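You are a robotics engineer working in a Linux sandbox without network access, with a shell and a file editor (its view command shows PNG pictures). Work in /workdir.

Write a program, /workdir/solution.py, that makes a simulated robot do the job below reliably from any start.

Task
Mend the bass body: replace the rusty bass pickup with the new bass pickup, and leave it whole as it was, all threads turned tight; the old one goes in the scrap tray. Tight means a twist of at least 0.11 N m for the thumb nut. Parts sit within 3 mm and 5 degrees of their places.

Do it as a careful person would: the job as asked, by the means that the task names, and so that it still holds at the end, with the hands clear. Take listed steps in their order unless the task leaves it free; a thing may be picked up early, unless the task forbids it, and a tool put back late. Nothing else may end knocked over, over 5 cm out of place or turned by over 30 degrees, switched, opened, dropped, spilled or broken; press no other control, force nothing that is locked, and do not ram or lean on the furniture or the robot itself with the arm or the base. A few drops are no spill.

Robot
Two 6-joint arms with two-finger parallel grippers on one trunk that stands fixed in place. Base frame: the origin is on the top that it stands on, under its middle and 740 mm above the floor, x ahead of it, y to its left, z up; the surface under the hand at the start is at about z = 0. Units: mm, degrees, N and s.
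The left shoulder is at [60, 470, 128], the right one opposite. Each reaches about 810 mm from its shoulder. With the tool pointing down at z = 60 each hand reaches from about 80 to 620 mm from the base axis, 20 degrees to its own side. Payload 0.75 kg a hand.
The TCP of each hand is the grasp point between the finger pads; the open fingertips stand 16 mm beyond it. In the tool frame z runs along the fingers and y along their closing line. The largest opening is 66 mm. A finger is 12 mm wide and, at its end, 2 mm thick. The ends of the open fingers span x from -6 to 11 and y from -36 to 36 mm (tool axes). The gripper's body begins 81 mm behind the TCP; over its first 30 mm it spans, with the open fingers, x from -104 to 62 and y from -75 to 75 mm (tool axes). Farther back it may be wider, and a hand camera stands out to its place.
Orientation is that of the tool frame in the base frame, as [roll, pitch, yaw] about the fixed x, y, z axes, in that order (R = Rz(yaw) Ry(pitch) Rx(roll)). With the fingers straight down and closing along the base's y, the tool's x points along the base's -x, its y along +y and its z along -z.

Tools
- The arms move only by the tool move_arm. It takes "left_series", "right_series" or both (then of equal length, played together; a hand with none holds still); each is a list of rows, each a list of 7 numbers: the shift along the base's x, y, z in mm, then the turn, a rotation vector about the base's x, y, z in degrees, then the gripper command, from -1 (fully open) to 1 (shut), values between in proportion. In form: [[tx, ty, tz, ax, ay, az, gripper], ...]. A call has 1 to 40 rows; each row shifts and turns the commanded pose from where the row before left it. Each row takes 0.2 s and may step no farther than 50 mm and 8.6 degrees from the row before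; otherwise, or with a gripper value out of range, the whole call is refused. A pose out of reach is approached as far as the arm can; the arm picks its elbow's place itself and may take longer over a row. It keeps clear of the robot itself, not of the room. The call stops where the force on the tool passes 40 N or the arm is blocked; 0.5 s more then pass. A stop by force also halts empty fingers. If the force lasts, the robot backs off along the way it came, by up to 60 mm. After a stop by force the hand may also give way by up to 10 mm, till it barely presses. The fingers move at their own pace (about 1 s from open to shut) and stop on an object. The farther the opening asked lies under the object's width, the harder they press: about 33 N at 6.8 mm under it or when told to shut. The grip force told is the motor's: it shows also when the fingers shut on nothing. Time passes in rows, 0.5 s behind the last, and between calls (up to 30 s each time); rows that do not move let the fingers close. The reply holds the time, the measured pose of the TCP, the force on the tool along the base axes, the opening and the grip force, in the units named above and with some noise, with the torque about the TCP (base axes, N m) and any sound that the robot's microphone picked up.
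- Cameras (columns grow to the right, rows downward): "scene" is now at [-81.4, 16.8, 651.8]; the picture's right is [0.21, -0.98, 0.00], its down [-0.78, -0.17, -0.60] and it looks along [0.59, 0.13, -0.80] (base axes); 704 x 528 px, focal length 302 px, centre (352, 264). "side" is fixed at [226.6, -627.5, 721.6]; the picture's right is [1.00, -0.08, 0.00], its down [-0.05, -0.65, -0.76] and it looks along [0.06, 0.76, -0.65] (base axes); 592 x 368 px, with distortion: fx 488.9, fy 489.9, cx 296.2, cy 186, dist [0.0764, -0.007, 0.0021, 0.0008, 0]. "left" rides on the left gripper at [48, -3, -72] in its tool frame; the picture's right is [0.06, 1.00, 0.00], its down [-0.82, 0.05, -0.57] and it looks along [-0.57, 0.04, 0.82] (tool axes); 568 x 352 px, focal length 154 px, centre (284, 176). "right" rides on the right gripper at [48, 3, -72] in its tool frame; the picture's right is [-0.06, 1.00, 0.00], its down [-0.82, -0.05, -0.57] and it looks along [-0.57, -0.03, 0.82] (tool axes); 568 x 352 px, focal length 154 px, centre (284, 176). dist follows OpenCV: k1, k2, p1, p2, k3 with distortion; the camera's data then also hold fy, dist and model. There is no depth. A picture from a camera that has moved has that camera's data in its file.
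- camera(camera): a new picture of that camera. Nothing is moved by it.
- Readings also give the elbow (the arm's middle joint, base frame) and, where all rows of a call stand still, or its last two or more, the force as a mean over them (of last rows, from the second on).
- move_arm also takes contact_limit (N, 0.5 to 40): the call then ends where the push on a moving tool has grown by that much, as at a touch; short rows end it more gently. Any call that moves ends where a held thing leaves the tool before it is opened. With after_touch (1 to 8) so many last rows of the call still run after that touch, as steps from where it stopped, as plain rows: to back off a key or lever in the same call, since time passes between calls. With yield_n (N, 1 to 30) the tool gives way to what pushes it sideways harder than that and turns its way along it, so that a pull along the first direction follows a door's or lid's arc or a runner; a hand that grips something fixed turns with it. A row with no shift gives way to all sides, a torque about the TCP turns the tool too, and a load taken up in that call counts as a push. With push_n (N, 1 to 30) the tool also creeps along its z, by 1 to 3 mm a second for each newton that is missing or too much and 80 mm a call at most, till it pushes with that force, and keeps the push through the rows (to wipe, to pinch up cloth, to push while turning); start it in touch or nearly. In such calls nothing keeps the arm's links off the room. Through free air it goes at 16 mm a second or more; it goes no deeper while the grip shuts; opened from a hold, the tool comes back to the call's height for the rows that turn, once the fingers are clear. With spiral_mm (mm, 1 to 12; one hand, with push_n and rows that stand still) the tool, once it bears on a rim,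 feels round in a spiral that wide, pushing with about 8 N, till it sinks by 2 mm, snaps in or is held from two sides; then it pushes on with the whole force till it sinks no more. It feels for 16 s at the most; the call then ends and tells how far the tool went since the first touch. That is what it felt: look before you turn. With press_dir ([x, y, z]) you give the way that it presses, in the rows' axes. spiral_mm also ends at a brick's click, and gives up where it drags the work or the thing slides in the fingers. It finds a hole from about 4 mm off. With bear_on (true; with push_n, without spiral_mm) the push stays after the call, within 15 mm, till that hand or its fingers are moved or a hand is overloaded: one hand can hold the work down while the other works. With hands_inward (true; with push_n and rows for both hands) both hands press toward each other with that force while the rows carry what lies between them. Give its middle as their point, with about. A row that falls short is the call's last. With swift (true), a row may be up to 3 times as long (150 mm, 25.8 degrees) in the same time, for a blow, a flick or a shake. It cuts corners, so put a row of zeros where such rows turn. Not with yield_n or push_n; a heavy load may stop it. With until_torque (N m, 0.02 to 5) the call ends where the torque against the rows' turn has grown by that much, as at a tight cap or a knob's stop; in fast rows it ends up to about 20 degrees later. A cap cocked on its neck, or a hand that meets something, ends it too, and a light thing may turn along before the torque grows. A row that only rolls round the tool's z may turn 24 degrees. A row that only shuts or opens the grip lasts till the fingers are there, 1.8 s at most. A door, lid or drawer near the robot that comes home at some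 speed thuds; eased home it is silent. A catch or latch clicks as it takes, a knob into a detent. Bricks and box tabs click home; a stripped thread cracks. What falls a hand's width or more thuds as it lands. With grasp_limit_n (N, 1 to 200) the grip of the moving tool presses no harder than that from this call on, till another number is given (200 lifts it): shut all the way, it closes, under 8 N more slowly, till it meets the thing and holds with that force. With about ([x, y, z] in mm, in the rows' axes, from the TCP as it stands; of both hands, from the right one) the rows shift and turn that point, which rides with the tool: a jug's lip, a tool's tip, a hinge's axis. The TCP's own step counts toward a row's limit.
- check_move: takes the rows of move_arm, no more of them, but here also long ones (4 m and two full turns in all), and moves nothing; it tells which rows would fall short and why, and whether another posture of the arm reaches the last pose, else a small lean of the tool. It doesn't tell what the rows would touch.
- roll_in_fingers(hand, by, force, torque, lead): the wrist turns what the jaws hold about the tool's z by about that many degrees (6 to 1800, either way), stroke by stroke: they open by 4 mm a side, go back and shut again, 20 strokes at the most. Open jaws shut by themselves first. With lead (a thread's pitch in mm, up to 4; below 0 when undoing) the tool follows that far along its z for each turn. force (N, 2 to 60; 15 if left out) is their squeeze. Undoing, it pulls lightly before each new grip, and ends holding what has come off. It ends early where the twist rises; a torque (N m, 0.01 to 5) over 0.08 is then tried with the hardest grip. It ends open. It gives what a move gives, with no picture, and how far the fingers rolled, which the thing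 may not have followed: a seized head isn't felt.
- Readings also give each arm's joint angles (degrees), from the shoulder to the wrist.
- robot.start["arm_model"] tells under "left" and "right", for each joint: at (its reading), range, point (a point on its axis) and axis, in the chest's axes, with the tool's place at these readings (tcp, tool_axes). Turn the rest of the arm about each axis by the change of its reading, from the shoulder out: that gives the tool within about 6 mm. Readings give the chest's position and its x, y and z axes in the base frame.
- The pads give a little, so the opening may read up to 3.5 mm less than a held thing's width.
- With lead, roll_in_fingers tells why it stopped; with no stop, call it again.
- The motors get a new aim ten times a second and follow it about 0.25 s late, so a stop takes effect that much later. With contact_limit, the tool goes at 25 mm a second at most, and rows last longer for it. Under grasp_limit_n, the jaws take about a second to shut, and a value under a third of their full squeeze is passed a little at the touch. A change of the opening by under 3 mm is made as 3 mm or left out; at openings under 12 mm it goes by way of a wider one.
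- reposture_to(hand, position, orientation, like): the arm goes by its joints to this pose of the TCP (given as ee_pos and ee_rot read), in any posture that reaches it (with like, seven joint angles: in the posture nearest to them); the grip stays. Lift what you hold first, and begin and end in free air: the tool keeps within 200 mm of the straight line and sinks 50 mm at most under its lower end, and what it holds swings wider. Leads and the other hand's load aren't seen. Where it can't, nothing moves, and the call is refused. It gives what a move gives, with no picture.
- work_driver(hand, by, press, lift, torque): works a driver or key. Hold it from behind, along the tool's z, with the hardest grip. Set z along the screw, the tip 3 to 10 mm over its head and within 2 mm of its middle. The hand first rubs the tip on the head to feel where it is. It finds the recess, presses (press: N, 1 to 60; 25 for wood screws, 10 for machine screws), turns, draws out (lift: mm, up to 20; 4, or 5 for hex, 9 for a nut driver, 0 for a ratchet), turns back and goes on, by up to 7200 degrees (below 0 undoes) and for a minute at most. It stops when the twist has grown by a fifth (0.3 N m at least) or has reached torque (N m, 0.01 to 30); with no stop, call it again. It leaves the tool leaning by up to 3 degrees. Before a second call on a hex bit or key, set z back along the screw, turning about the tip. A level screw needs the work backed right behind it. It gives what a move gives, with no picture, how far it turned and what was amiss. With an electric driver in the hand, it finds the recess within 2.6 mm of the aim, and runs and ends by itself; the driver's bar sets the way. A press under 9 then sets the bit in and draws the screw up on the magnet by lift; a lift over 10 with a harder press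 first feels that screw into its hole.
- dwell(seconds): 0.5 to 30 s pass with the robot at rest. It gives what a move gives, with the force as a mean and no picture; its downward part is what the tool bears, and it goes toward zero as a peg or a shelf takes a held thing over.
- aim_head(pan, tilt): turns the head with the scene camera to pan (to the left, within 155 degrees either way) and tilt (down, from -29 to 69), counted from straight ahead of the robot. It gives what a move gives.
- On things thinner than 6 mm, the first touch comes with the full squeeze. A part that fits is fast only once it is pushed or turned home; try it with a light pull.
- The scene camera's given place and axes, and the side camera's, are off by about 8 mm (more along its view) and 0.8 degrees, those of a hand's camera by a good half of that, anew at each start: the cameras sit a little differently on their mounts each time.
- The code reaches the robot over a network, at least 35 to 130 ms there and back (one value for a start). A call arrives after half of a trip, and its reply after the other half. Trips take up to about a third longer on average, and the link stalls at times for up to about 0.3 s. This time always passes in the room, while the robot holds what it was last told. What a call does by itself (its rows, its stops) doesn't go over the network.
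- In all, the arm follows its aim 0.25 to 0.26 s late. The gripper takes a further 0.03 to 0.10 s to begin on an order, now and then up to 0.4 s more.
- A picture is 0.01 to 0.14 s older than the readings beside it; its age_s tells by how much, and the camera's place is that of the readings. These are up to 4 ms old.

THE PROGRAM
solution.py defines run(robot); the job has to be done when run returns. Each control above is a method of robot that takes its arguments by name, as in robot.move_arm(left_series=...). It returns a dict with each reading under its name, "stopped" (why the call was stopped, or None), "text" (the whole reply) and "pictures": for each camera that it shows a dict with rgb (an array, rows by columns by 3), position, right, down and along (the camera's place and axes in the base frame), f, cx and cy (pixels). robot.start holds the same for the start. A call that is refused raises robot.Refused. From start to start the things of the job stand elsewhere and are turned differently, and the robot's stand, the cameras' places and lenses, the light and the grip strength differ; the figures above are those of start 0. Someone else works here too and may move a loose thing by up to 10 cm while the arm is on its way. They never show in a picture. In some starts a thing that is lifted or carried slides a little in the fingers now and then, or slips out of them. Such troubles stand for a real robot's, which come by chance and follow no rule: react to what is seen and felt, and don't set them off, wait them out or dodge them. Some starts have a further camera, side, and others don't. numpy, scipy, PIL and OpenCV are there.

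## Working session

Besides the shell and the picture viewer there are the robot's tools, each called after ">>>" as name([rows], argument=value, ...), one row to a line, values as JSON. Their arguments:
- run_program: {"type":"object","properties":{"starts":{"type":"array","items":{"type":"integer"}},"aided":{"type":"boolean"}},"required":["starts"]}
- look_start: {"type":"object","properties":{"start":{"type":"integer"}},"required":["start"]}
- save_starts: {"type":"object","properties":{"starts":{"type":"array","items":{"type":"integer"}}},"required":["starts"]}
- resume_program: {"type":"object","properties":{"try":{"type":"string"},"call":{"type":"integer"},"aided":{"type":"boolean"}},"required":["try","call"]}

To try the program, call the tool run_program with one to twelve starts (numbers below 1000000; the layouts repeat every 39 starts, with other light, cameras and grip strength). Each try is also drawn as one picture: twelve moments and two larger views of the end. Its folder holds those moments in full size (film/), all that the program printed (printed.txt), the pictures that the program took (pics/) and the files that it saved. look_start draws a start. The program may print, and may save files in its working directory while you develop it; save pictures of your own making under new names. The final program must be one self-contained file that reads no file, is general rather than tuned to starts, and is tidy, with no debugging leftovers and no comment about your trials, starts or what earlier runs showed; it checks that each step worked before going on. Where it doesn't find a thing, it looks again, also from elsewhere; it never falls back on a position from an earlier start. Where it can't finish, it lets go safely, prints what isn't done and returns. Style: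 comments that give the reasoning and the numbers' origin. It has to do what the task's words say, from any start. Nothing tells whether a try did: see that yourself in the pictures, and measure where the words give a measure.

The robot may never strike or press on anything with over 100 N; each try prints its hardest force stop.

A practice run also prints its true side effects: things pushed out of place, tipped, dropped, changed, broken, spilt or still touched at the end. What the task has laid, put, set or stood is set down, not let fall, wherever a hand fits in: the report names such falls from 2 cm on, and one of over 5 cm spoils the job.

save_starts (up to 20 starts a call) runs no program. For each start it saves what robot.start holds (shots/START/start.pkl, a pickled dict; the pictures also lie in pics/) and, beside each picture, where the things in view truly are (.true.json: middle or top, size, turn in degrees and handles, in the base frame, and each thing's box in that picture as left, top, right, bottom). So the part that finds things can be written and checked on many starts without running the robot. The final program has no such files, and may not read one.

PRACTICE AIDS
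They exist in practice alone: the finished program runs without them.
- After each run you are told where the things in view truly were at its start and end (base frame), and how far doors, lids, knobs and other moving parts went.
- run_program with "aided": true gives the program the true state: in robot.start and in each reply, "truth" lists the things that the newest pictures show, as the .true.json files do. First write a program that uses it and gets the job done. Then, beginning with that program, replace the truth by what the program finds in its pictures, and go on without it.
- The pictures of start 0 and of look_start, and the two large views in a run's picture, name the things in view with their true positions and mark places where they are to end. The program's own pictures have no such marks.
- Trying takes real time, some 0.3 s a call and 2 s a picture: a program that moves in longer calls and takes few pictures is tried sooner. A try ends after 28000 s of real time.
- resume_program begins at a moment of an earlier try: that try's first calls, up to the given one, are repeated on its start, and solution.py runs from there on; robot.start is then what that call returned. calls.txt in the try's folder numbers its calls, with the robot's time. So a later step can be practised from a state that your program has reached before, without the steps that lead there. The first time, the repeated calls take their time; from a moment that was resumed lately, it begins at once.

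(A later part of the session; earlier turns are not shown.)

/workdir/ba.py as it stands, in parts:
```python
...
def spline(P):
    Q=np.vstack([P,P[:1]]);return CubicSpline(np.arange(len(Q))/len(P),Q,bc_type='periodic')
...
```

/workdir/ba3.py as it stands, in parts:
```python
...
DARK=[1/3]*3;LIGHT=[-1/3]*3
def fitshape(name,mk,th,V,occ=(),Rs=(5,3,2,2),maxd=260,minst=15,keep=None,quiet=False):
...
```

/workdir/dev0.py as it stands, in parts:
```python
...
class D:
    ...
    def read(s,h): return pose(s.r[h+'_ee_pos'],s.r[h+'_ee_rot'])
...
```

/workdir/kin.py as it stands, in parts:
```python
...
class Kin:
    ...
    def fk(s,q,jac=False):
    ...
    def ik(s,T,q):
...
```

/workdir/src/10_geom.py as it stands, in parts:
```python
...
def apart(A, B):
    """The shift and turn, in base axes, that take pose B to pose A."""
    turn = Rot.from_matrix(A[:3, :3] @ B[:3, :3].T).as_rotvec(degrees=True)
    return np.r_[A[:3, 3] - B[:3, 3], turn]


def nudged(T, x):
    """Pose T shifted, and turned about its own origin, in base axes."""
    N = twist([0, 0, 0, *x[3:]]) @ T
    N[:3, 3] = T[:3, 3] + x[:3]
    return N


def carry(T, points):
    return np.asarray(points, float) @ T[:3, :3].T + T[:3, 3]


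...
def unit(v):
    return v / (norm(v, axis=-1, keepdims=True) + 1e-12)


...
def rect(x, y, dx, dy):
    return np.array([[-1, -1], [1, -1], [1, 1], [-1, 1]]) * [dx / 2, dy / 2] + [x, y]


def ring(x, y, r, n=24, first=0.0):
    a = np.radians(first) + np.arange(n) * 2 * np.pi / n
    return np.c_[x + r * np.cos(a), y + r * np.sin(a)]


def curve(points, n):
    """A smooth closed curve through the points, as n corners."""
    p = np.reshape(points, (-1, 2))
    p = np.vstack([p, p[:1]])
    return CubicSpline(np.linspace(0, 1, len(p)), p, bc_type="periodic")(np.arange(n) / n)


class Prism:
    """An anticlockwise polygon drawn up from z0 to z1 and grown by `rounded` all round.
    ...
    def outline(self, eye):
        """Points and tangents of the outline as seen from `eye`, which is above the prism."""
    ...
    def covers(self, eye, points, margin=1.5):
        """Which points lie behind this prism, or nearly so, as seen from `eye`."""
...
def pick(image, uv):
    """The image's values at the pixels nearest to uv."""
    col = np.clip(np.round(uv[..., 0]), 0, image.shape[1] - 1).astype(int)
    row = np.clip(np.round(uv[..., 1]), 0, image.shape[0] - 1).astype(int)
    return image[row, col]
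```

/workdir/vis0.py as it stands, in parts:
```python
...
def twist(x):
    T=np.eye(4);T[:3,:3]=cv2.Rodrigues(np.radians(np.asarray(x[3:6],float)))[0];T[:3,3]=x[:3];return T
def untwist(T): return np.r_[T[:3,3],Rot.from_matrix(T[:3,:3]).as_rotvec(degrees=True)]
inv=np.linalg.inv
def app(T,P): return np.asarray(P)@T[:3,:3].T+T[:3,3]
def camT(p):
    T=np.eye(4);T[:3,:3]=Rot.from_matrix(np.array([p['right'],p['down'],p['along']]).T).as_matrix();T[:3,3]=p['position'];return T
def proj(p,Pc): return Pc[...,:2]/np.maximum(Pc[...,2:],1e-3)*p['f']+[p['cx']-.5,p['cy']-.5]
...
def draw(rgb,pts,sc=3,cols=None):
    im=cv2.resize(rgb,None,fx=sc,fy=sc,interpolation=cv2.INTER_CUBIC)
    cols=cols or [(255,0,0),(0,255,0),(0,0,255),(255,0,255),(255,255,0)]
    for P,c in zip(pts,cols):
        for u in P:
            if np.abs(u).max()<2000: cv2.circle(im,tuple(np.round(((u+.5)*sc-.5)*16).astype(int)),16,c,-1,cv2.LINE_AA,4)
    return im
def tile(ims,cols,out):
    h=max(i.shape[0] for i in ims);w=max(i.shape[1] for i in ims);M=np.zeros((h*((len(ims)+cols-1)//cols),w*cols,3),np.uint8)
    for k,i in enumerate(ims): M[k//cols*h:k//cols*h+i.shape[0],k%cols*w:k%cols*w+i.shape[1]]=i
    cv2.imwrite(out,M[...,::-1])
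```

```bash
cd /workdir && cat > ba4.py <<'E'
from ba3 import *
G=twist([0,0,0,0,0,.37])@twist([-.8,.8,0,0,0,0]);sc=.997
P=app(G,np.c_[P,0*P[:,0]])[:,:2]*sc
for v in V:
    c=G@inv(v['T']);c[:3,3]=(c[:3,3]-[0,0,42.5])*sc+[0,0,42.5];v['T']=inv(c);v['Tt']=BODY@c@inv(v['M'])
def normals(P):
    t=spline(P)(np.arange(len(P))/len(P),1);return unit(t[:,::-1]*[1,-1])
def fmt(P): return ', '.join(f'{x:.1f}' for x in P.ravel())
if __name__=='__main__':
  pickle.dump([{k:v[k] for k in('s','h','k','T','Tt','Tr','r','C')} for v in V],open('poses.pkl','wb'))
  occ=[Prism(ring(68,81,9.5),42.5,53.5,0),Prism(ring(-72,-77,9.5),42.5,53.5,0),Prism(ring(-82,73,10.5),43,63,0),Prism(rect(66,-3,11,55),42.5,57,0)]
  N=normals(P);d=fitshape('guard',lambda t:Prism(curve(P+N*t[:,None],224),42.5,42.5,[-1,0,0],spacing=9),np.zeros(len(P)),V,occ,Rs=(2,2),quiet=True)
  P=P+N*d[:,None];print(fmt(P))
  px=np.array([(57,580),(62,440),(85,280),(140,160),(250,88),(410,57),(560,100),(720,168),(900,198),(1060,172),(1200,135),(1340,120),(1430,150),(1468,215),(1420,280),(1350,355),(1312,440),(1295,580),(1290,715),(1268,820),(1290,930),(1245,1005),(1150,1033),(1020,1012),(860,998),(740,1020),(590,1075),(420,1097),(250,1050),(140,915),(78,750)])
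  Bp=np.c_[145-px[:,1]/4,195-px[:,0]/4]
  if cv2.contourArea(Bp.astype(np.float32),True)<0:Bp=Bp[::-1]
  Bp=spline(Bp)(np.arange(50)/50);N=normals(Bp);Bp=Bp-N*6
  keep=lambda Q:~((np.abs(Q[:,0])<42)&(Q[:,1]<-100))
  mk=lambda t:Prism(curve(Bp+N*t[3:,None],250),t[0],t[1],[.7,-.7,0],rounded=t[2],spacing=90,foot=False)
  t=fitshape('body',lambda t:mk(np.r_[6,40-t[0],t]),np.r_[6,np.zeros(len(Bp))],V,occ,Rs=(5,3,3,2),keep=keep,quiet=True,maxd=300,minst=8)
  print(t[0]);Bp=Bp+N*t[1:,None];print(fmt(Bp));rho=t[0]
  fitshape('bodyfoot',lambda t:Prism(curve(Bp,250),t[0],t[1],[.7,-.7,0],rounded=t[2],spacing=90),[6,40-rho,rho],V,occ,keep=keep,minst=8)
  for y in(40,-40):
    fitshape('pick',lambda t:Prism(rect(*t[:4]),47,t[4],DARK,foot=False,spacing=3.1,rounded=t[5]),[0,y,71,31,52.5,1.5],V)
  fitshape('knob',lambda t:Prism(ring(*t[:3]),t[3],t[4],[0,0,0],rounded=t[5]),[-82,73,8.5,45,60,2],V,minst=8)
  fitshape('rest',lambda t:Prism(rect(*t[:4]),t[4],t[5],DARK,spacing=3.1,rounded=t[6]),[66,-3,9,53,44,55.5,1.5],V)
  S=Prism(curve(Bp,250),6,40-rho,0,rounded=rho);ims=[]
  for v in (V[3],V[6],V[17],V[19]): ims.append(draw(v['p']['rgb'],[proj(v['p'],app(v['T'],S.outline(inv(v['T'])[:3,3])[0]))],1.6)[:420])
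  tile(ims,2,'v/a.png')
E
python3 ba4.py
cat > armfit.py <<'E'
import pickle
from kin import *
from vis0 import *
from scipy.optimize import least_squares
np.set_printoptions(precision=2,suppress=True,linewidth=200)
V=pickle.load(open('poses.pkl','rb'))
for mode in(0,1,2):
  for s in range(3):
    st=pickle.load(open(f'shots/{s}/start.pkl','rb'))
    for h in('left','right'):
        k=Kin(st,h);W=[v for v in V if v['s']==s and v['h']==h]
        for v in W:
            v['qm']=k.ik(v['Tr'],np.array(v['r'][h+'_joint angles'])[J]);v['g']=-k.fk(v['qm'],True)[1][2]*57.3/500
        def res(x):
            o=[]
            for v in W:
                T=k.fk(v['qm']+x[:6]+(mode>0)*v['g']*x[6:12])
                if mode>1: T=twist(np.r_[x[12:15],0,0,0])@T@twist(np.r_[x[15:20],0])
                o.append(np.r_[v['Tt'][:3,3]-T[:3,3],3*Rot.from_matrix(v['Tt'][:3,:3]@T[:3,:3].T).as_rotvec(degrees=True)])
            return np.r_[np.ravel(o),x*.2]
        o=least_squares(res,np.zeros(20));print(s,h[0],o.x[:[6,12,20][mode]],'rms',o.fun[:-20].reshape(-1,6).std(0)/[1,1,1,3,3,3])
E
python3 armfit.py
```

```text
[199.26 227.35]
guard  9716 0.06
-106.6, 56.2, -103.9, 42.8, -101.2, 29.3, -97.6, 16.2, -93.4, 3.1, -90.1, -10.4, -89.1, -24.3, -90.1, -38.1, -91.4, -51.8, -91.4, -65.4, -90.3, -79.0, -87.3, -92.3, -77.0, -101.5, -63.3, -102.8, -49.8, -101.8, -37.0, -96.9, -23.6, -94.3, -9.9, -94.5, 3.9, -94.3, 17.6, -94.5, 31.1, -95.8, 39.2, -106.8, 50.4, -115.3, 63.3, -120.6, 77.2, -117.9, 84.0, -104.7, 86.0, -91.0, 86.8, -77.2, 85.8, -63.5, 83.5, -49.9, 81.4, -36.4, 80.6, -22.8, 81.2, -9.2, 82.5, 4.2, 84.0, 17.6, 85.2, 31.2, 86.4, 44.9, 88.2, 58.5, 88.3, 72.3, 84.1, 85.1, 75.2, 94.0, 63.9, 99.7, 50.6, 101.7, 36.8, 100.6, 23.4, 97.8, 9.9, 95.3, -3.6, 94.6, -16.9, 95.9, -30.2, 98.2, -43.8, 100.5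, -57.6, 101.4, -70.9, 100.0, -83.7, 96.3, -95.6, 90.1, -103.8, 81.5, -107.5, 69.7
body  7878 0.2
5.618382352508635
-42.3, 174.4, -68.0, 165.7, -92.1, 153.2, -112.1, 135.9, -123.9, 112.6, -126.1, 85.6, -124.1, 59.6, -117.1, 34.5, -107.4, 12.4, -102.4, -6.4, -101.2, -27.5, -102.6, -53.4, -106.1, -76.6, -109.1, -94.1, -106.4, -108.0, -99.6, -119.2, -89.4, -126.3, -73.9, -120.8, -55.5, -118.1, -38.8, -122.0, -20.9, -119.0, 0.9, -123.5, 24.4, -125.6, 43.4, -129.3, 57.3, -136.2, 70.0, -146.3, 83.1, -156.4, 90.9, -162.8, 94.3, -163.6, 102.2, -158.8, 107.8, -149.1, 111.2, -133.1, 109.0, -111.4, 105.1, -89.5, 98.7, -67.7, 92.3, -43.3, 92.5, -15.3, 98.1, 13.6, 106.7, 40.7, 118.0, 63.7, 126.0, 85.3, 126.4, 109.2, 120.0, 132.9, 109.3, 150.2, 95.8, 161.4, 77.7, 169.4, 53.8, 174.5, 29.7, 177.6, 8.7, 179.0, -15.3, 178.5
bodyfoot [ 5.78 34.43  5.6 ] 6049 0.2
pick [-0.05 40.14 66.4  26.27 50.79  4.06] 2359 0.13
pick [  0.02 -39.91  65.13  25.46  50.53   4.57] 1911 0.18
0 l [ 1.47  1.07 -1.34 -4.38  0.72 -2.22] rms [0.99 1.03 1.86 0.31 0.31 0.16]
0 r [-0.89  0.56 -0.94  1.06  1.95 -0.39] rms [0.9  0.99 0.63 0.17 0.12 0.05]
1 l [-0.19 -0.21  0.09  0.5  -0.24  2.21] rms [0.81 0.86 0.47 0.13 0.12 0.09]
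1 r [ 0.05  0.07 -0.02  0.1  -0.26  0.67] rms [0.68 0.71 0.33 0.11 0.15 0.07]
2 l [ 0.64  0.63 -0.49 -2.15  0.44 -6.21] rms [0.73 0.92 0.5  0.18 0.15 0.11]
2 r [-0.41  0.63 -1.21 -0.26  2.15 -4.27] rms [0.66 1.   1.47 0.38 0.35 0.07]
0 l [ 1.46  1.09  1.29 -4.38  0.74 -2.23  0.   -0.08 -4.46 -1.4   3.39 -0.  ] rms [0.92 0.98 1.7  0.28 0.27 0.16]
0 r [-0.89  1.02  0.08  1.07  1.98 -0.4  -0.   -0.47 -1.76 -0.04  1.33 -0.  ] rms [0.92 0.96 0.49 0.17 0.1  0.05]
1 l [-0.19 -0.3   0.69  0.51 -0.25  2.21 -0.    0.07 -1.   -0.11  0.42 -0.  ] rms [0.82 0.84 0.41 0.14 0.11 0.09]
1 r [ 0.04  0.02  0.11  0.11 -0.15  0.66 -0.    0.08 -0.33  0.26  2.32 -0.  ] rms [0.63 0.68 0.32 0.1  0.16 0.07]
2 l [ 0.64  1.12 -0.72 -2.17  0.51 -6.2   0.   -0.47  0.3  -1.11  1.05 -0.  ] rms [0.71 0.9  0.4  0.15 0.17 0.11]
2 r [-0.42  1.35  1.65 -0.25  2.14 -4.29  0.   -0.79 -4.81 -0.1   2.78  0.  ] rms [0.67 0.91 1.19 0.34 0.32 0.05]
0 l [ 1.46 -0.65  1.88 -4.4   1.22 -2.27  0.    0.87 -4.94 -0.05  4.17 -0.    0.87 -2.63 -4.33 -0.89  0.14  1.19  0.03  0.18] rms [0.53 0.63 1.64 0.26 0.22 0.19]
0 r [-0.4   0.08  0.51  1.15  1.95  0.09 -0.    0.   -1.66  0.25  0.69 -0.    4.62 -0.97 -1.31 -1.11  0.04  0.23  0.08  0.03] rms [0.23 0.35 0.48 0.1  0.08 0.03]
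1 l [-0.27 -0.13  0.22  0.48 -0.44  2.12 -0.   -0.02 -0.06  0.33  0.08  0.   -1.29  0.21  1.55 -1.27 -0.1   0.64  0.02  0.12] rms [0.24 0.28 0.38 0.11 0.08 0.08]
1 r [ 0.02 -0.1   0.16  0.09 -0.52  0.64  0.    0.13  0.21 -0.18  0.4  -0.   -0.48  0.11  0.05 -0.9  -0.08 -1.22  0.04  0.18] rms [0.2  0.28 0.33 0.07 0.05 0.07]
2 l [ 0.68  0.6  -0.44 -2.19  0.21 -6.16 -0.   -0.22  0.72 -0.66 -0.11 -0.    0.46 -0.7   0.2  -1.1   0.17 -0.13 -0.01  0.18] rms [0.17 0.35 0.43 0.12 0.09 0.1 ]
2 r [ 0.05 -0.09  2.42 -0.22  1.98 -3.84 -0.   -0.02 -4.88  1.45  1.5   0.    4.8  -0.11 -0.42 -0.67 -0.01  1.65  0.01  0.34] rms [0.42 0.49 1.18 0.24 0.18 0.05]Traceback (most recent call last):
  File "/workdir/ba4.py", line 25, in <module>
    fitshape('knob',lambda t:Prism(ring(*t[:3]),t[3],t[4],[0,0,0],rounded=t[5]),[-82,73,8.5,45,60,2],V,minst=8)
    ~~~~~~~~^^^^^^^^^^^^^^^^^^^^^^^^^^^^^^^^^^^^^^^^^^^^^^^^^^^^^^^^^^^^^^^^^^^^^^^^^^^^^^^^^^^^^^^^^^^^^^^^^^^
  File "/workdir/ba3.py", line 19, in fitshape
    Jm=np.vstack(Js);r=np.concatenate(rs);d=np.zeros(len(th))
    return _nx.concatenate(arrs, 0, dtype=dtype, casting=casting)
           ~~~~~~~~~~~~~~~^^^^^^^^^^^^^^^^^^^^^^^^^^^^^^^^^^^^^^^
ValueError: need at least one array to concatenate
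```

View /workdir/v/a.png

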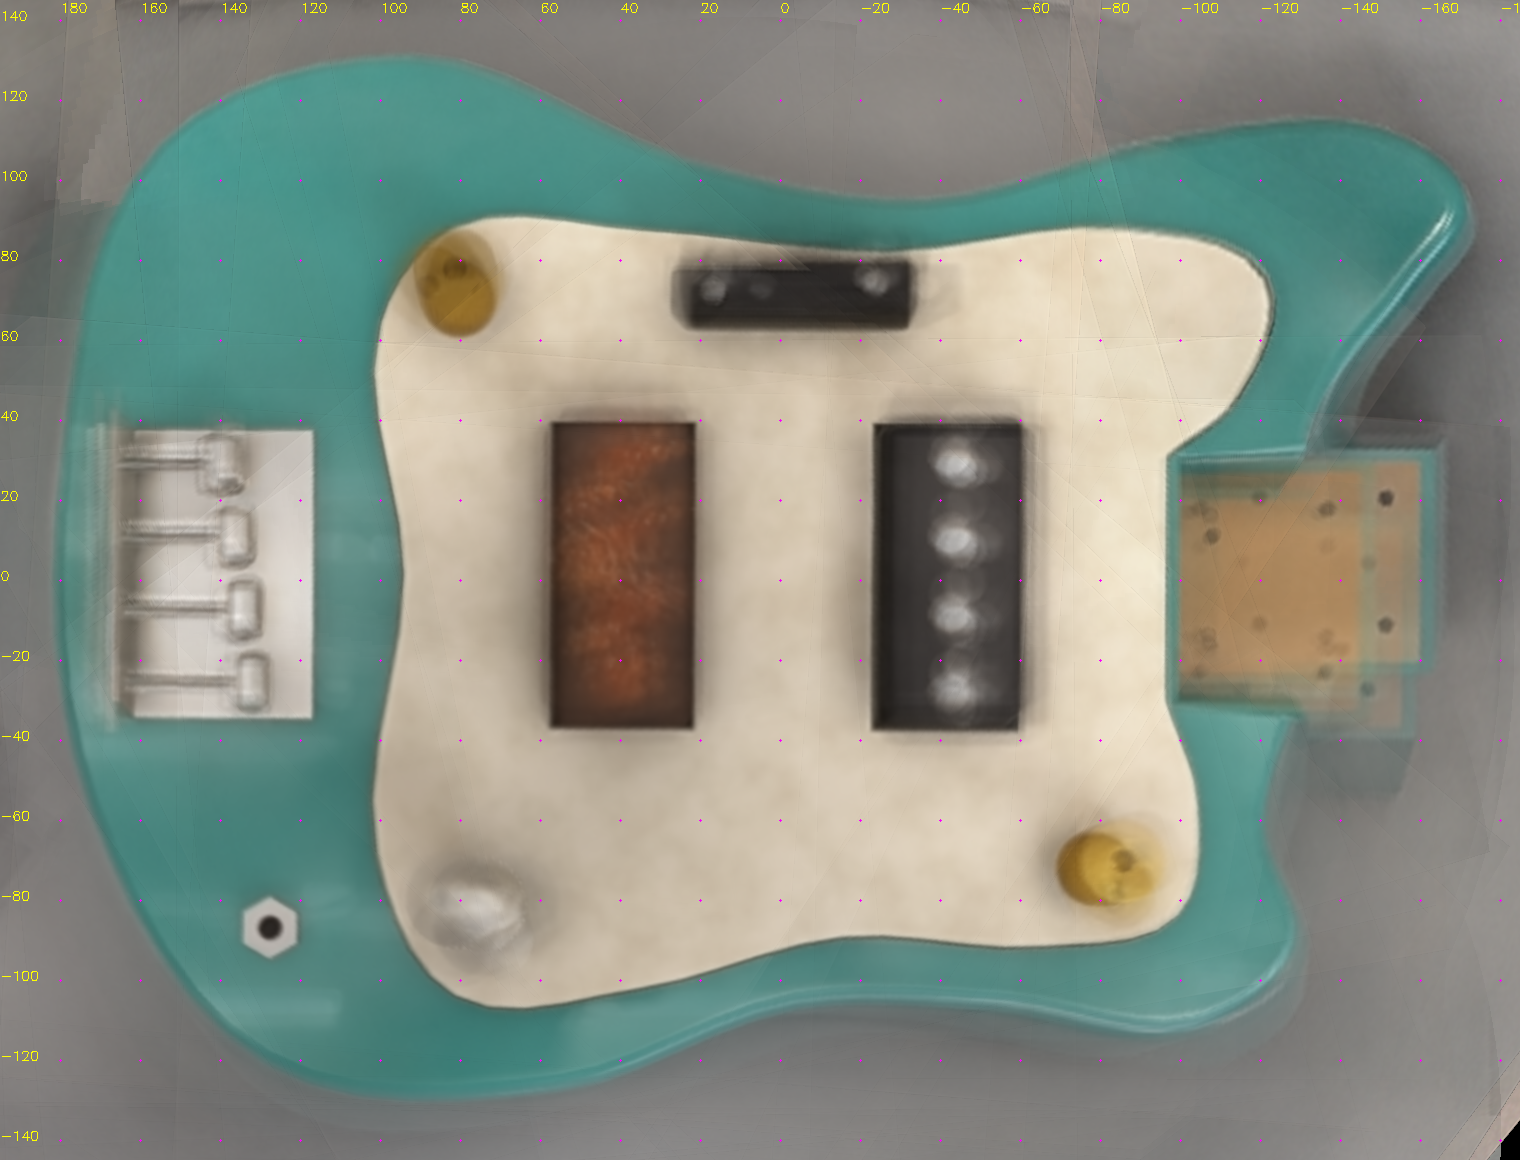

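```bash
cd /workdir
python3 - <<'E'
from vis0 import *
import pickle
segs,MM=pickle.load(open('fing2.pkl','rb'))
G=twist([-1,0,0,0,.18,0])@twist([0,0,.4,0,0,0])
print(app(G,segs.reshape(-1,3)).round(2).reshape(6,6).tolist())
E
cat > src/20_parts.py <<'E'

# --------------------------------------------------------------------------
# The parts. Their sizes are measured on hand-camera pictures from many sides.
# The body's frame lies on the table, midway between the pickups, y toward the
# bridge. Every other part's frame lies in the middle of its underside.
# --------------------------------------------------------------------------

DARK, BRIGHT, ANY = [1 / 3] * 3, [-1 / 3] * 3, [0, 0, 0]
TEAL, ON_TEAL, BRASS, RED = [0.8, -0.8, 0], [-1, 0, 0], [-0.3, 0, 1], [-0.5, 1, 0]

BODY_TOP, CAVITY_FLOOR, GUARD_THICK = 40.0, 28.0, 2.5
GUARD_TOP = BODY_TOP + GUARD_THICK
CAVITIES = [(0, 40), (0, -40)]
STUDS = [(68.1, 81.1), (-72.0, -77.2)]
SHAFT = (-82.1, 73.0)
REST = (66.1, -3.0)             # the thumb rest on the pickguard, its only handle

BODY_LINE = [
    -42.3, 174.4, -68.0, 165.7, -92.1, 153.2, -112.1, 135.9, -123.9, 112.6, -126.1, 85.6,
    -124.1, 59.6, -117.1, 34.5, -107.4, 12.4, -102.4, -6.4, -101.2, -27.5, -102.6, -53.4,
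    -106.1, -76.6, -109.1, -94.1, -106.4, -108.0, -99.6, -119.2, -89.4, -126.3, -73.9, -120.8,
    -55.5, -118.1, -38.8, -122.0, -20.9, -119.0, 0.9, -123.5, 24.4, -125.6, 43.4, -129.3,
    57.3, -136.2, 70.0, -146.3, 83.1, -156.4, 90.9, -162.8, 94.3, -163.6, 102.2, -158.8,
    107.8, -149.1, 111.2, -133.1, 109.0, -111.4, 105.1, -89.5, 98.7, -67.7, 92.3, -43.3,
    92.5, -15.3, 98.1, 13.6, 106.7, 40.7, 118.0, 63.7, 126.0, 85.3, 126.4, 109.2,
    120.0, 132.9, 109.3, 150.2, 95.8, 161.4, 77.7, 169.4, 53.8, 174.5, 29.7, 177.6,
    8.7, 179.0, -15.3, 178.5]
GUARD_LINE = [
    -106.6, 56.2, -103.9, 42.8, -101.2, 29.3, -97.6, 16.2, -93.4, 3.1, -90.1, -10.4,
    -89.1, -24.3, -90.1, -38.1, -91.4, -51.8, -91.4, -65.4, -90.3, -79.0, -87.3, -92.3,
    -77.0, -101.5, -63.3, -102.8, -49.8, -101.8, -37.0, -96.9, -23.6, -94.3, -9.9, -94.5,
    3.9, -94.3, 17.6, -94.5, 31.1, -95.8, 39.2, -106.8, 50.4, -115.3, 63.3, -120.6,
    77.2, -117.9, 84.0, -104.7, 86.0, -91.0, 86.8, -77.2, 85.8, -63.5, 83.5, -49.9,
    81.4, -36.4, 80.6, -22.8, 81.2, -9.2, 82.5, 4.2, 84.0, 17.6, 85.2, 31.2,
    86.4, 44.9, 88.2, 58.5, 88.3, 72.3, 84.1, 85.1, 75.2, 94.0, 63.9, 99.7,
    50.6, 101.7, 36.8, 100.6, 23.4, 97.8, 9.9, 95.3, -3.6, 94.6, -16.9, 95.9,
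    -30.2, 98.2, -43.8, 100.5, -57.6, 101.4, -70.9, 100.0, -83.7, 96.3, -95.6, 90.1,
    -103.8, 81.5, -107.5, 69.7]


def dot(x, y, r, z, step):
    return Prism(ring(x, y, r, 10), z, z, step, hides=False)


BODY = [Prism(curve(BODY_LINE, 200), 5.8, 34.4, TEAL, rounded=5.6, spacing=9),
        Prism(rect(0, 142.4, 71.7, 50), 41.5, 42.1, ON_TEAL),                   # bridge plate
        Prism(rect(0, 165, 72, 6), 42, 55, None),                               # its back wall
        Prism(rect(0, 134, 68, 12), 42, 51, None),                              # its saddles
        Prism(ring(-88.1, 127.0, 7.7, 6), 42, 42, ON_TEAL),                     # jack
        dot(-88.1, 127.0, 2.9, 42, DARK)]
GUARD = [Prism(curve(GUARD_LINE, 224), GUARD_THICK, GUARD_THICK, ON_TEAL, spacing=9),
         Prism(rect(*REST, 11, 54.7), 3.4, 16.4, DARK)]
COVER = Prism(rect(0, 0, 70.2, 30.2), 2, 23.8, DARK, rounded=2, foot=False)
FLANGE = Prism(rect(0, 0, 92, 34), 0, 11, DARK)
POLES = [dot(x, 0, 4.85, 26.9, BRIGHT) for x in (-27, -9, 9, 27)]
NUT = [Prism(ring(0, 0, 9.55), 0.3, 10.5, BRASS), dot(0, 0, 2.5, 11, [0.5, 0.5, 0])]
KNOB = [Prism(ring(0, 0, 10.5), 0.4, 18.4, ANY)]
TRAY = [Prism(rect(0, 0, 108, 128), 1, 24, RED, spacing=6)]

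# Straight edges of one finger in the tool frame, y counted from the jaw's face;
# the other finger is its mirror image. The last figure is the number of marks.
FINGER_EDGES = [
    (18.52, 24.40, -35.32, 8.69, 2.82, 14.34, 16), (4.95, -0.14, 15.96, -1.74, -0.22, 15.59, 6),
    (-2.34, 0.07, 13.59, -25.03, 6.33, -49.11, 16), (6.87, 5.14, -28.67, 9.39, 6.16, -41.05, 6),
    (9.67, 6.18, -42.96, 16.88, 7.14, -50.70, 6), (15.18, 7.55, -55.65, 4.17, 7.45, -55.64, 6)]
FINGER_SHADE = [(6.5, 0, 16.5), (-3.4, 0, 16), (-26, 6.6, -52), (-26, 8, -70), (22, 60, -62),
                (23, 60, -42), (23, 30, -42), (18.5, 24.4, -35.3)]
TIP = 16.0                      # the fingertips beyond the TCP
WIDEST = 66.0


class Thing:
    """A part, with its pose in the frame of what bears it: the table (None), a part or an arm."""

    def __init__(self, name, prisms, width=0.0, height=0.0):
        self.name, self.prisms, self.width, self.height = name, prisms, width, height
        self.on, self.local = None, np.eye(4)

    @property
    def pose(self):
        return self.local if self.on is None else self.on.pose @ self.local

    def put(self, pose, on):
        self.on, self.local = on, pose if on is None else inv(on.pose) @ pose

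E
cat > src/30_vision.py <<'E'

# --------------------------------------------------------------------------
# Seeing: outlines of known shapes are fitted to the edges in a picture
# --------------------------------------------------------------------------

class Picture:
    def __init__(self, data):
        self.rgb = np.asarray(data["rgb"], np.float32)
        self.f, self.centre = data["f"], np.array([data["cx"], data["cy"]]) - 0.5
        self.pose = at(*data["position"])
        axes = np.array([data["right"], data["down"], data["along"]]).T
        self.pose[:3, :3] = Rot.from_matrix(axes).as_matrix()
        self.masked = np.zeros(self.rgb.shape[:2], np.uint8)

    def project(self, points):
        p = carry(inv(self.pose), points)
        return p[..., :2] / np.maximum(p[..., 2:], 0.5) * self.f + self.centre

    def shows(self, uv):
        size = np.array(self.masked.shape[::-1])
        return (uv > 3).all(-1) & (uv < size - 4).all(-1) & (pick(self.masked, uv) == 0)

    def marks(self, points, tangents):
        """Where outline points fall in the picture, and which way is outward there."""
        uv = self.project(points)
        along = unit(self.project(points + 0.05 * tangents) - uv)
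        return uv, along[..., ::-1] * [-1, 1]

    def edges(self, uv, outward, steps, reach):
        """How far outward of each mark its edge lies (px), and how strong that edge is."""
        s = np.arange(-reach - 1.5, reach + 1.51, 0.5)
        profile = 0
        for aside in (-1, 0, 1):
            grid = (uv + aside * outward[:, ::-1] * [1, -1])[:, None] + s[:, None] * outward[:, None]
            profile = profile + cv2.remap(self.rgb, grid.astype(np.float32), None, cv2.INTER_CUBIC,
                                          borderMode=cv2.BORDER_REPLICATE) / 3
        slope = (profile[:, 4:] + profile[:, 3:-1] - profile[:, 1:-3] - profile[:, :-4]) / 2
        rise = rises(slope, steps[:, None])
        before, here, after, s = rise[:, :-2], rise[:, 1:-1], rise[:, 2:], s[3:-3]
        merit = np.sqrt(np.maximum(here, 0)) * ((here >= before) & (here > after))
        best = np.arange(len(uv)), (merit * np.exp(-0.5 * (s / reach) ** 2)).argmax(1)
        a, b, c, found = before[best], here[best], after[best], merit[best] > 0
        return s[best[1]] + found * 0.25 * (a - c) / np.minimum(a - 2 * b + c, -1e-6), b * found

    def fit(self, outline, pivot, sigma, reaches):
        """The motion of an outline about `pivot` that lays it on the picture's edges.

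        `outline(motion)` gives the points, tangents and steps in view after a motion; `sigma` says
        how far each of the six parts of the motion may be expected to go. Returns the motion and,
        for each mark, whether it then lies on an edge.
        """
        x, hits, back = np.zeros(6), np.zeros(0, bool), inv(pivot)
        stiff = 1 / np.maximum(sigma, 1e-3) ** 2
        for reach in reaches:
            motion = pivot @ twist(x) @ back
            points, tangents, steps = outline(motion)
            if len(points) < 6:
                return motion, np.zeros(0, bool)
            uv, outward = self.marks(points, tangents)
            offset, strength = self.edges(uv, outward, steps, reach)
            local = carry(back @ inv(motion), points)
            # Grain makes edges of up to some 6 levels; from 25 on an edge is sure.
            trust = np.clip((strength - 6) / 19, 0, 1)

            def miss(x):
                return ((self.project(carry(pivot @ twist(x), local)) - uv) * outward).sum(1) - offset

            slopes = np.array([(miss(x + 0.01 * e) - miss(x)) * 100 for e in np.eye(6)]).T
            for scale in np.array([0.8, 0.5, 0.3, 0.25]) * reach:
                r = miss(x)
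                w = trust / (1 + (r / scale) ** 2) ** 2 / (0.15 * reach) ** 2
                x = x - np.linalg.solve(slopes.T * w @ slopes + np.diag(stiff),
                                        slopes.T @ (w * r) + stiff * x)
            hits = (np.abs(miss(x)) < 0.9) & (strength > 9)
        return pivot @ twist(x) @ back, hits

    def outline(self, things, others, motion):
        """The marks of `things` after `motion` that neither they nor `others` hide."""
        solids = [(t, p, motion @ t.pose) for t in things for p in t.prisms]
        screens = solids + [(t, p, t.pose) for t in others if t not in things for p in t.prisms]
        screens = [(t, p, inv(T)) for t, p, T in screens if p.hides]
        eye, found = self.pose[:3, 3], []
        for thing, prism, T in solids:
            if prism.step is None:
                continue
            points, tangents = prism.outline(carry(inv(T), eye))
            points, tangents = carry(T, points), tangents @ T[:3, :3].T
            seen = self.shows(self.project(points))
            for owner, screen, back in screens:
                if screen is not prism and seen.any() and not (owner is thing.on and screen.rounded):
                    seen &= ~screen.covers(carry(back, eye), carry(back, points))
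            found.append(np.c_[points, tangents, np.tile(prism.step, (len(seen), 1))][seen])
        return np.hsplit(np.vstack(found), 3)

    def fit_things(self, things, others, pivot, sigma, reaches):
        return self.fit(lambda motion: self.outline(things, others, motion), pivot, sigma, reaches)

    def merits(self, points, tangents, steps, blur):
        """A rough measure of how well each of many sets of marks lies on edges."""
        soft = cv2.GaussianBlur(self.rgb, (0, 0), blur)
        uv, outward = self.marks(points, tangents)
        rise = rises(pick(soft, uv + 1.5 * blur * outward) - pick(soft, uv - 1.5 * blur * outward), steps)
        return (np.clip(rise, -50, 50) * self.shows(uv)).mean(-1)


def rises(change, steps):
    return np.where(np.any(steps, -1), (change * steps).sum(-1), np.sqrt((change ** 2).mean(-1)))


def share(hits):
    return hits.mean() if len(hits) else 0.0


def find_mount(picture, tool, gap):
    """Where a hand's camera sits in the tool frame, by the fingers in its picture; None if unsure.

    The mount is off by up to a centimetre, which is several times the play of the parts.
    """
    points, tangents = [], []
    for side, (*ends, n) in itertools.product((1, -1), FINGER_EDGES):
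        a, b = (np.reshape(ends, (2, 3)) + [0, gap / 2, 0]) * [1, side, 1]
        points.append(np.linspace(a, b, n))
        tangents.append(np.tile(unit(b - a) * side, (n, 1)))
    points, tangents = carry(tool, np.vstack(points)), np.vstack(tangents) @ tool[:3, :3].T
    steps, shift = np.tile(DARK, (len(points), 1)), np.zeros(3)
    for pitch, n, blur in ((2.5, 6, 4.0), (1.0, 3, 2.0), (0.4, 2, 1.0)):
        shifts = shift + pitch * np.array(list(itertools.product(range(-n, n + 1), repeat=3)))
        shift = shifts[picture.merits(points + shifts[:, None], tangents, steps, blur).argmax()]
    # A black shape looks 0.3 px thinner than it is, as the brightness scale isn't linear.
    to_eye = picture.pose[:3, 3] - points - shift
    points = points + shift + (0.3 / picture.f * (to_eye @ picture.pose[:3, 2])[:, None]
                               * unit(np.cross(tangents, to_eye)))
    motion, hits = picture.fit(lambda M: (carry(M, points), tangents @ M[:3, :3].T, steps),
                               picture.pose, [3, 3, 3, 0.4, 0.4, 0.4], (4, 3, 2, 2))
    return inv(motion @ at(*shift) @ tool) @ picture.pose if share(hits) > 0.8 else None

E
cat > src/40_arm.py <<'E'

# --------------------------------------------------------------------------
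# An arm: what it reads, where it truly is, and how to bring it somewhere
# --------------------------------------------------------------------------

JOINTS = [0, 1, 3, 4, 5, 6]     # the third of the seven listed joints doesn't move
# Measured by stepping the arm to and fro, in degrees from shoulder to wrist: how far a
# joint's aim must lead before friction lets it go, and by how much it then scatters.
STICK = np.array([0.18, 0.6, 0.35, 0.15, 0.15, 0.12])
SCATTER = np.array([0.06, 0.2, 0.2, 0.07, 0.08, 0.08])


class Arm:
    def __init__(self, job, name):
        self.job, self.name = job, name
        start = job.robot.start
        model, chest = start["arm_model"][name], at(*start["chest position"])
        chest[:3, :3] = np.transpose(start["chest axes"])
        self.q0, self.limits = np.array(model["at"])[JOINTS], np.array(model["range"])[JOINTS]
        self.points = carry(chest, np.array(model["point"])[JOINTS])
        self.axes = unit(np.array(model["axis"])[JOINTS] @ chest[:3, :3].T)
        tool = at(*model["tcp"])
        tool[:3, :3] = Rot.from_matrix(np.transpose(model["tool_axes"])).as_matrix()
        self.tool0 = chest @ tool
        self.shoulder = self.points[1]
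        self.offsets = np.zeros(6)      # true joint angles minus read ones
        self.rest_error = np.zeros(6)   # what the last picture showed beyond these offsets
        self.lead = np.zeros(6)         # how far each joint's aim is ahead of the joint
        self.opening, self.mount = WIDEST, None
        self.take(start)

    def forward(self, q):
        """The tool's pose at these joint angles, and its change per degree of each joint."""
        T, axes, points = np.eye(4), [], []
        for axis, point, angle in zip(self.axes, self.points, q - self.q0):
            axes.append(T[:3, :3] @ axis)
            points.append(carry(T, point))
            turn = twist([0, 0, 0, *(axis * angle)])
            turn[:3, 3] = point - turn[:3, :3] @ point
            T = T @ turn
        T = T @ self.tool0
        return T, np.vstack([np.radians(np.cross(axes, T[:3, 3] - points)).T, np.transpose(axes)])

    def inverse(self, pose, q):
        for _ in range(40):
            T, slopes = self.forward(q)
            step = np.linalg.solve(slopes.T @ slopes + 1e-3 * np.eye(6), slopes.T @ apart(pose, T))
            q = q + step / max(1.0, np.abs(step).max() / 15)
            if np.abs(step).max() < 1e-3:
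                break
        return q

    def take(self, reply):
        """Take in the readings of a reply."""
        self.read = at(*reply[self.name + "_ee_pos"])
        self.read[:3, :3] = Rot.from_euler("xyz", reply[self.name + "_ee_rot"], degrees=True).as_matrix()
        # The pose is read more finely than the joint angles are.
        self.q = self.inverse(self.read, np.array(reply[self.name + "_joint angles"])[JOINTS])
        self.gap = reply[self.name + "_finger_gap"]
        self.force = np.array(reply.get(self.name + "_mean force", reply[self.name + "_ft_force"]))
        self.reckon()

    def reckon(self):
        self.modelled, self.slopes = self.forward(self.q + self.offsets)
        self.pose = nudged(self.modelled, self.rest_error)

    def send(self, steps, **options):
        """Play rows of six figures with the present opening; returns why it stopped, if it did."""
        grip = float(np.clip(1 - 2 * self.opening / WIDEST, -1, 1))
        rows = [[*map(float, step), grip] for step in steps]
        before, asked = self.q, np.linalg.lstsq(self.slopes, np.sum(steps, 0), rcond=None)[0]
        reply = self.job.call("move_arm", **{self.name + "_series": rows}, **options)
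        went = self.q - before
        self.lead = np.where(np.abs(went) > 1.5 * SCATTER, np.sign(went) * STICK,
                             np.clip(self.lead + asked - went, -STICK, STICK))
        return reply["stopped"]

    def shift(self, way, pace=25.0, wait=2, **options):
        """Shift and turn by `way` along a straight line, `pace` mm a row, then come to rest."""
        way = np.asarray(way, float)
        n = min(int(max(norm(way[:3]) / pace, norm(way[3:]) / min(8.0, pace / 2))) + 1, 40 - wait)
        return self.send([way / n] * n + [np.zeros(6)] * wait, **options)

    def way_to(self, target):
        """The rows' sum that takes the true tool to `target`, with the joints' friction allowed for."""
        q = self.inverse(nudged(target, -self.rest_error), self.q + self.offsets) - self.offsets
        lead = np.where(np.abs(q - self.q) > SCATTER, np.sign(q - self.q) * STICK, self.lead)
        return apart(self.forward(q + lead - self.lead)[0], self.read)

    def go(self, target, pace=25.0, **options):
        return self.shift(self.way_to(target), pace, **options)

    def settle(self, target, sideways=0.4, upward=1.0, lean=1.2, turn=0.7, about=TIP):
        """Edge the tool to within these bounds of `target`, taken at `about` mm along the fingers.

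        The big joints stick and jump by millimetres, the wrist's by a few tenths. So each step
        moves only those joints that are likely to take away more error than they bring.
        """
        weight = 1 / np.array([sideways, sideways, upward, lean, lean, turn])
        for _ in range(10):
            error = weight * apart(target @ at(z=about), self.pose @ at(z=about))
            if np.abs(error).max() < 1:
                return True
            slopes = self.slopes.copy()
            slopes[:3] += np.radians(np.cross(slopes[3:].T, self.pose[:3, 2] * about)).T
            slopes *= weight[:, None]
            plans = []
            for used in list(itertools.product((0, 1), repeat=6))[1:]:
                step = np.linalg.lstsq(slopes * used, error, rcond=None)[0] * used
                slack = (np.sign(step) * STICK - self.lead) * used
                doubt = (SCATTER * used + 0.2 * np.abs(slack) + 0.05 * np.abs(step)) * norm(slopes, axis=0)
                plans.append((norm(error - slopes @ step) ** 2 + doubt @ doubt, tuple(step + 0.8 * slack)))
            if self.shift(self.forward(self.q)[1] @ min(plans)[1], pace=5, wait=1):
                break
        return False

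    def jaws(self, opening, **options):
        rows = 3 + int(abs(self.gap - opening) / 12)    # 66 mm take a second, and start late
        self.opening = opening
        self.send([np.zeros(6)] * rows, **options)

    def picture(self):
        picture = self.job.picture(self.name)
        picture.pose = self.pose @ self.mount
        for side in (1, -1):
            shade = (np.array(FINGER_SHADE) + [0, self.gap / 2, 0]) * [1, side, 1]
            cv2.fillPoly(picture.masked, [picture.project(carry(self.pose, shade)).round().astype(np.int32)], 1)
        picture.masked = cv2.dilate(picture.masked, np.ones((5, 5), np.uint8))
        return picture

E
cat > /tmp/t1.py <<'E'
import pickle,time,sys
sys.path.insert(0,'/workdir')
import vis0
for f in('10_geom','20_parts','30_vision'): exec(open(f'/workdir/src/{f}.py').read())
from kin import pose
np.set_printoptions(precision=2,suppress=True,linewidth=200)
segs,MM=pickle.load(open('fing2.pkl','rb'));G=twist([-1,0,0,0,.18,0])@twist([0,0,.4,0,0,0])
D=[];t=time.time()
for s in range(39):
    st=pickle.load(open(f'shots/{s}/start.pkl','rb'))
    for i,h in enumerate(('left','right')):
        m=find_mount(Picture(st['pictures'][h]),pose(st[h+'_ee_pos'],st[h+'_ee_rot']),66)
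        if m is None: print('none',s,h);continue
        D.append(vis0.untwist(m@inv(G@MM[2*s+i])))
print(np.mean(D,0),np.std(D,0),np.abs(D).max(0),(time.time()-t)/78)
V=pickle.load(open('poses.pkl','rb'));L={s:pickle.load(open(f'runs/004_start{s}/log.pkl','rb'))['log'] for s in range(3)}
def mk(n,p,T,on): t=Thing(n,p);t.on=on;t.local=T;return t
body=mk('b',BODY,at(335,-30),None);g=mk('g',GUARD,at(z=40),body)
ps=[mk('p',[COVER],at(0,40,28),body),mk('p',[COVER]+POLES,at(0,-40,28),body)]
all_=[body,g]+ps+[mk('n',NUT,at(*s,42.5),body) for s in STUDS]+[mk('k',KNOB,at(*SHAFT,42.5),body)]
D=[];E=[];t=time.time();ims=[]
for v in V:
    e=[e for e in L[v['s']] if e['h']==v['h']][5+v['k']];p=Picture(e['pic']);M=G@MM[2*v['s']+(v['h']=='right')];p.pose=v['Tr']@M
    for side in(1,-1):
        shade=(np.array(FINGER_SHADE)+[0,33,0])*[1,side,1];cv2.fillPoly(p.masked,[p.project(carry(v['Tr'],shade)).round().astype(np.int32)],1)
    p.masked=cv2.dilate(p.masked,np.ones((5,5),np.uint8))
    mo,h=p.fit_things(all_,[],v['Tr'],[8,8,8,4,4,4],(20,14,9,6,4,2,2));true=at(335,-30)@inv(v['T'])@inv(M)
    D.append(np.r_[apart(inv(mo)@v['Tr'],true),share(h),len(h)])
    p.pose=inv(mo)@p.pose;T=inv(mo)@v['Tr']
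    mo,h=p.fit_things([body,ps[1]],all_,T,[3,3,3,1,1,1],(4,2,2));E.append(np.r_[apart(inv(mo)@T,true),share(h),len(h)])
    if v['k'] in(3,6) and v['s']==0: ims.append(vis0.draw(e['pic']['rgb']+20*p.masked[...,None]*(e['pic']['rgb']<230),[p.project(p.outline(all_,[],np.eye(4))[0])],1.6)[:430])
vis0.tile(ims,2,'v/a.png')
for D in(D,E): print(np.mean(D,0),np.std(D,0),np.abs(D).max(0),np.min(D,0)[6:],(time.time()-t)/84)
E
python3 /tmp/t1.py
```

```text
[[18.51, 24.4, -35.32, 8.68, 2.82, 14.34], [4.95, -0.14, 15.96, -1.74, -0.22, 15.59], [-2.33, 0.07, 13.59, -25.03, 6.33, -49.12], [6.87, 5.14, -28.67, 9.39, 6.16, -41.06], [9.66, 6.18, -42.97, 16.89, 7.14, -50.7], [15.18, 7.55, -55.65, 4.17, 7.45, -55.64]]
[ 0.    0.   -0.03  0.   -0.03  0.  ] [0.01 0.01 0.01 0.02 0.02 0.02] [0.03 0.04 0.07 0.08 0.1  0.08] 0.08826301342401749
[  0.02  -0.06   0.15   0.04   0.01   0.     0.94 543.52] [ 0.26  0.31  0.33  0.09  0.1   0.05  0.03 78.27] [  0.73   1.13   1.78   0.34   0.29   0.26   1.   678.  ] [  0.85 342.  ] 0.2709056876954578
[ -0.     0.09   0.23   0.01   0.     0.     0.9  234.33] [ 0.36  0.59  0.57  0.13  0.14  0.07  0.07 44.15] [  1.05   2.78   2.67   0.42   0.46   0.31   1.   325.  ] [  0.68 104.  ] 0.270920577503386
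```

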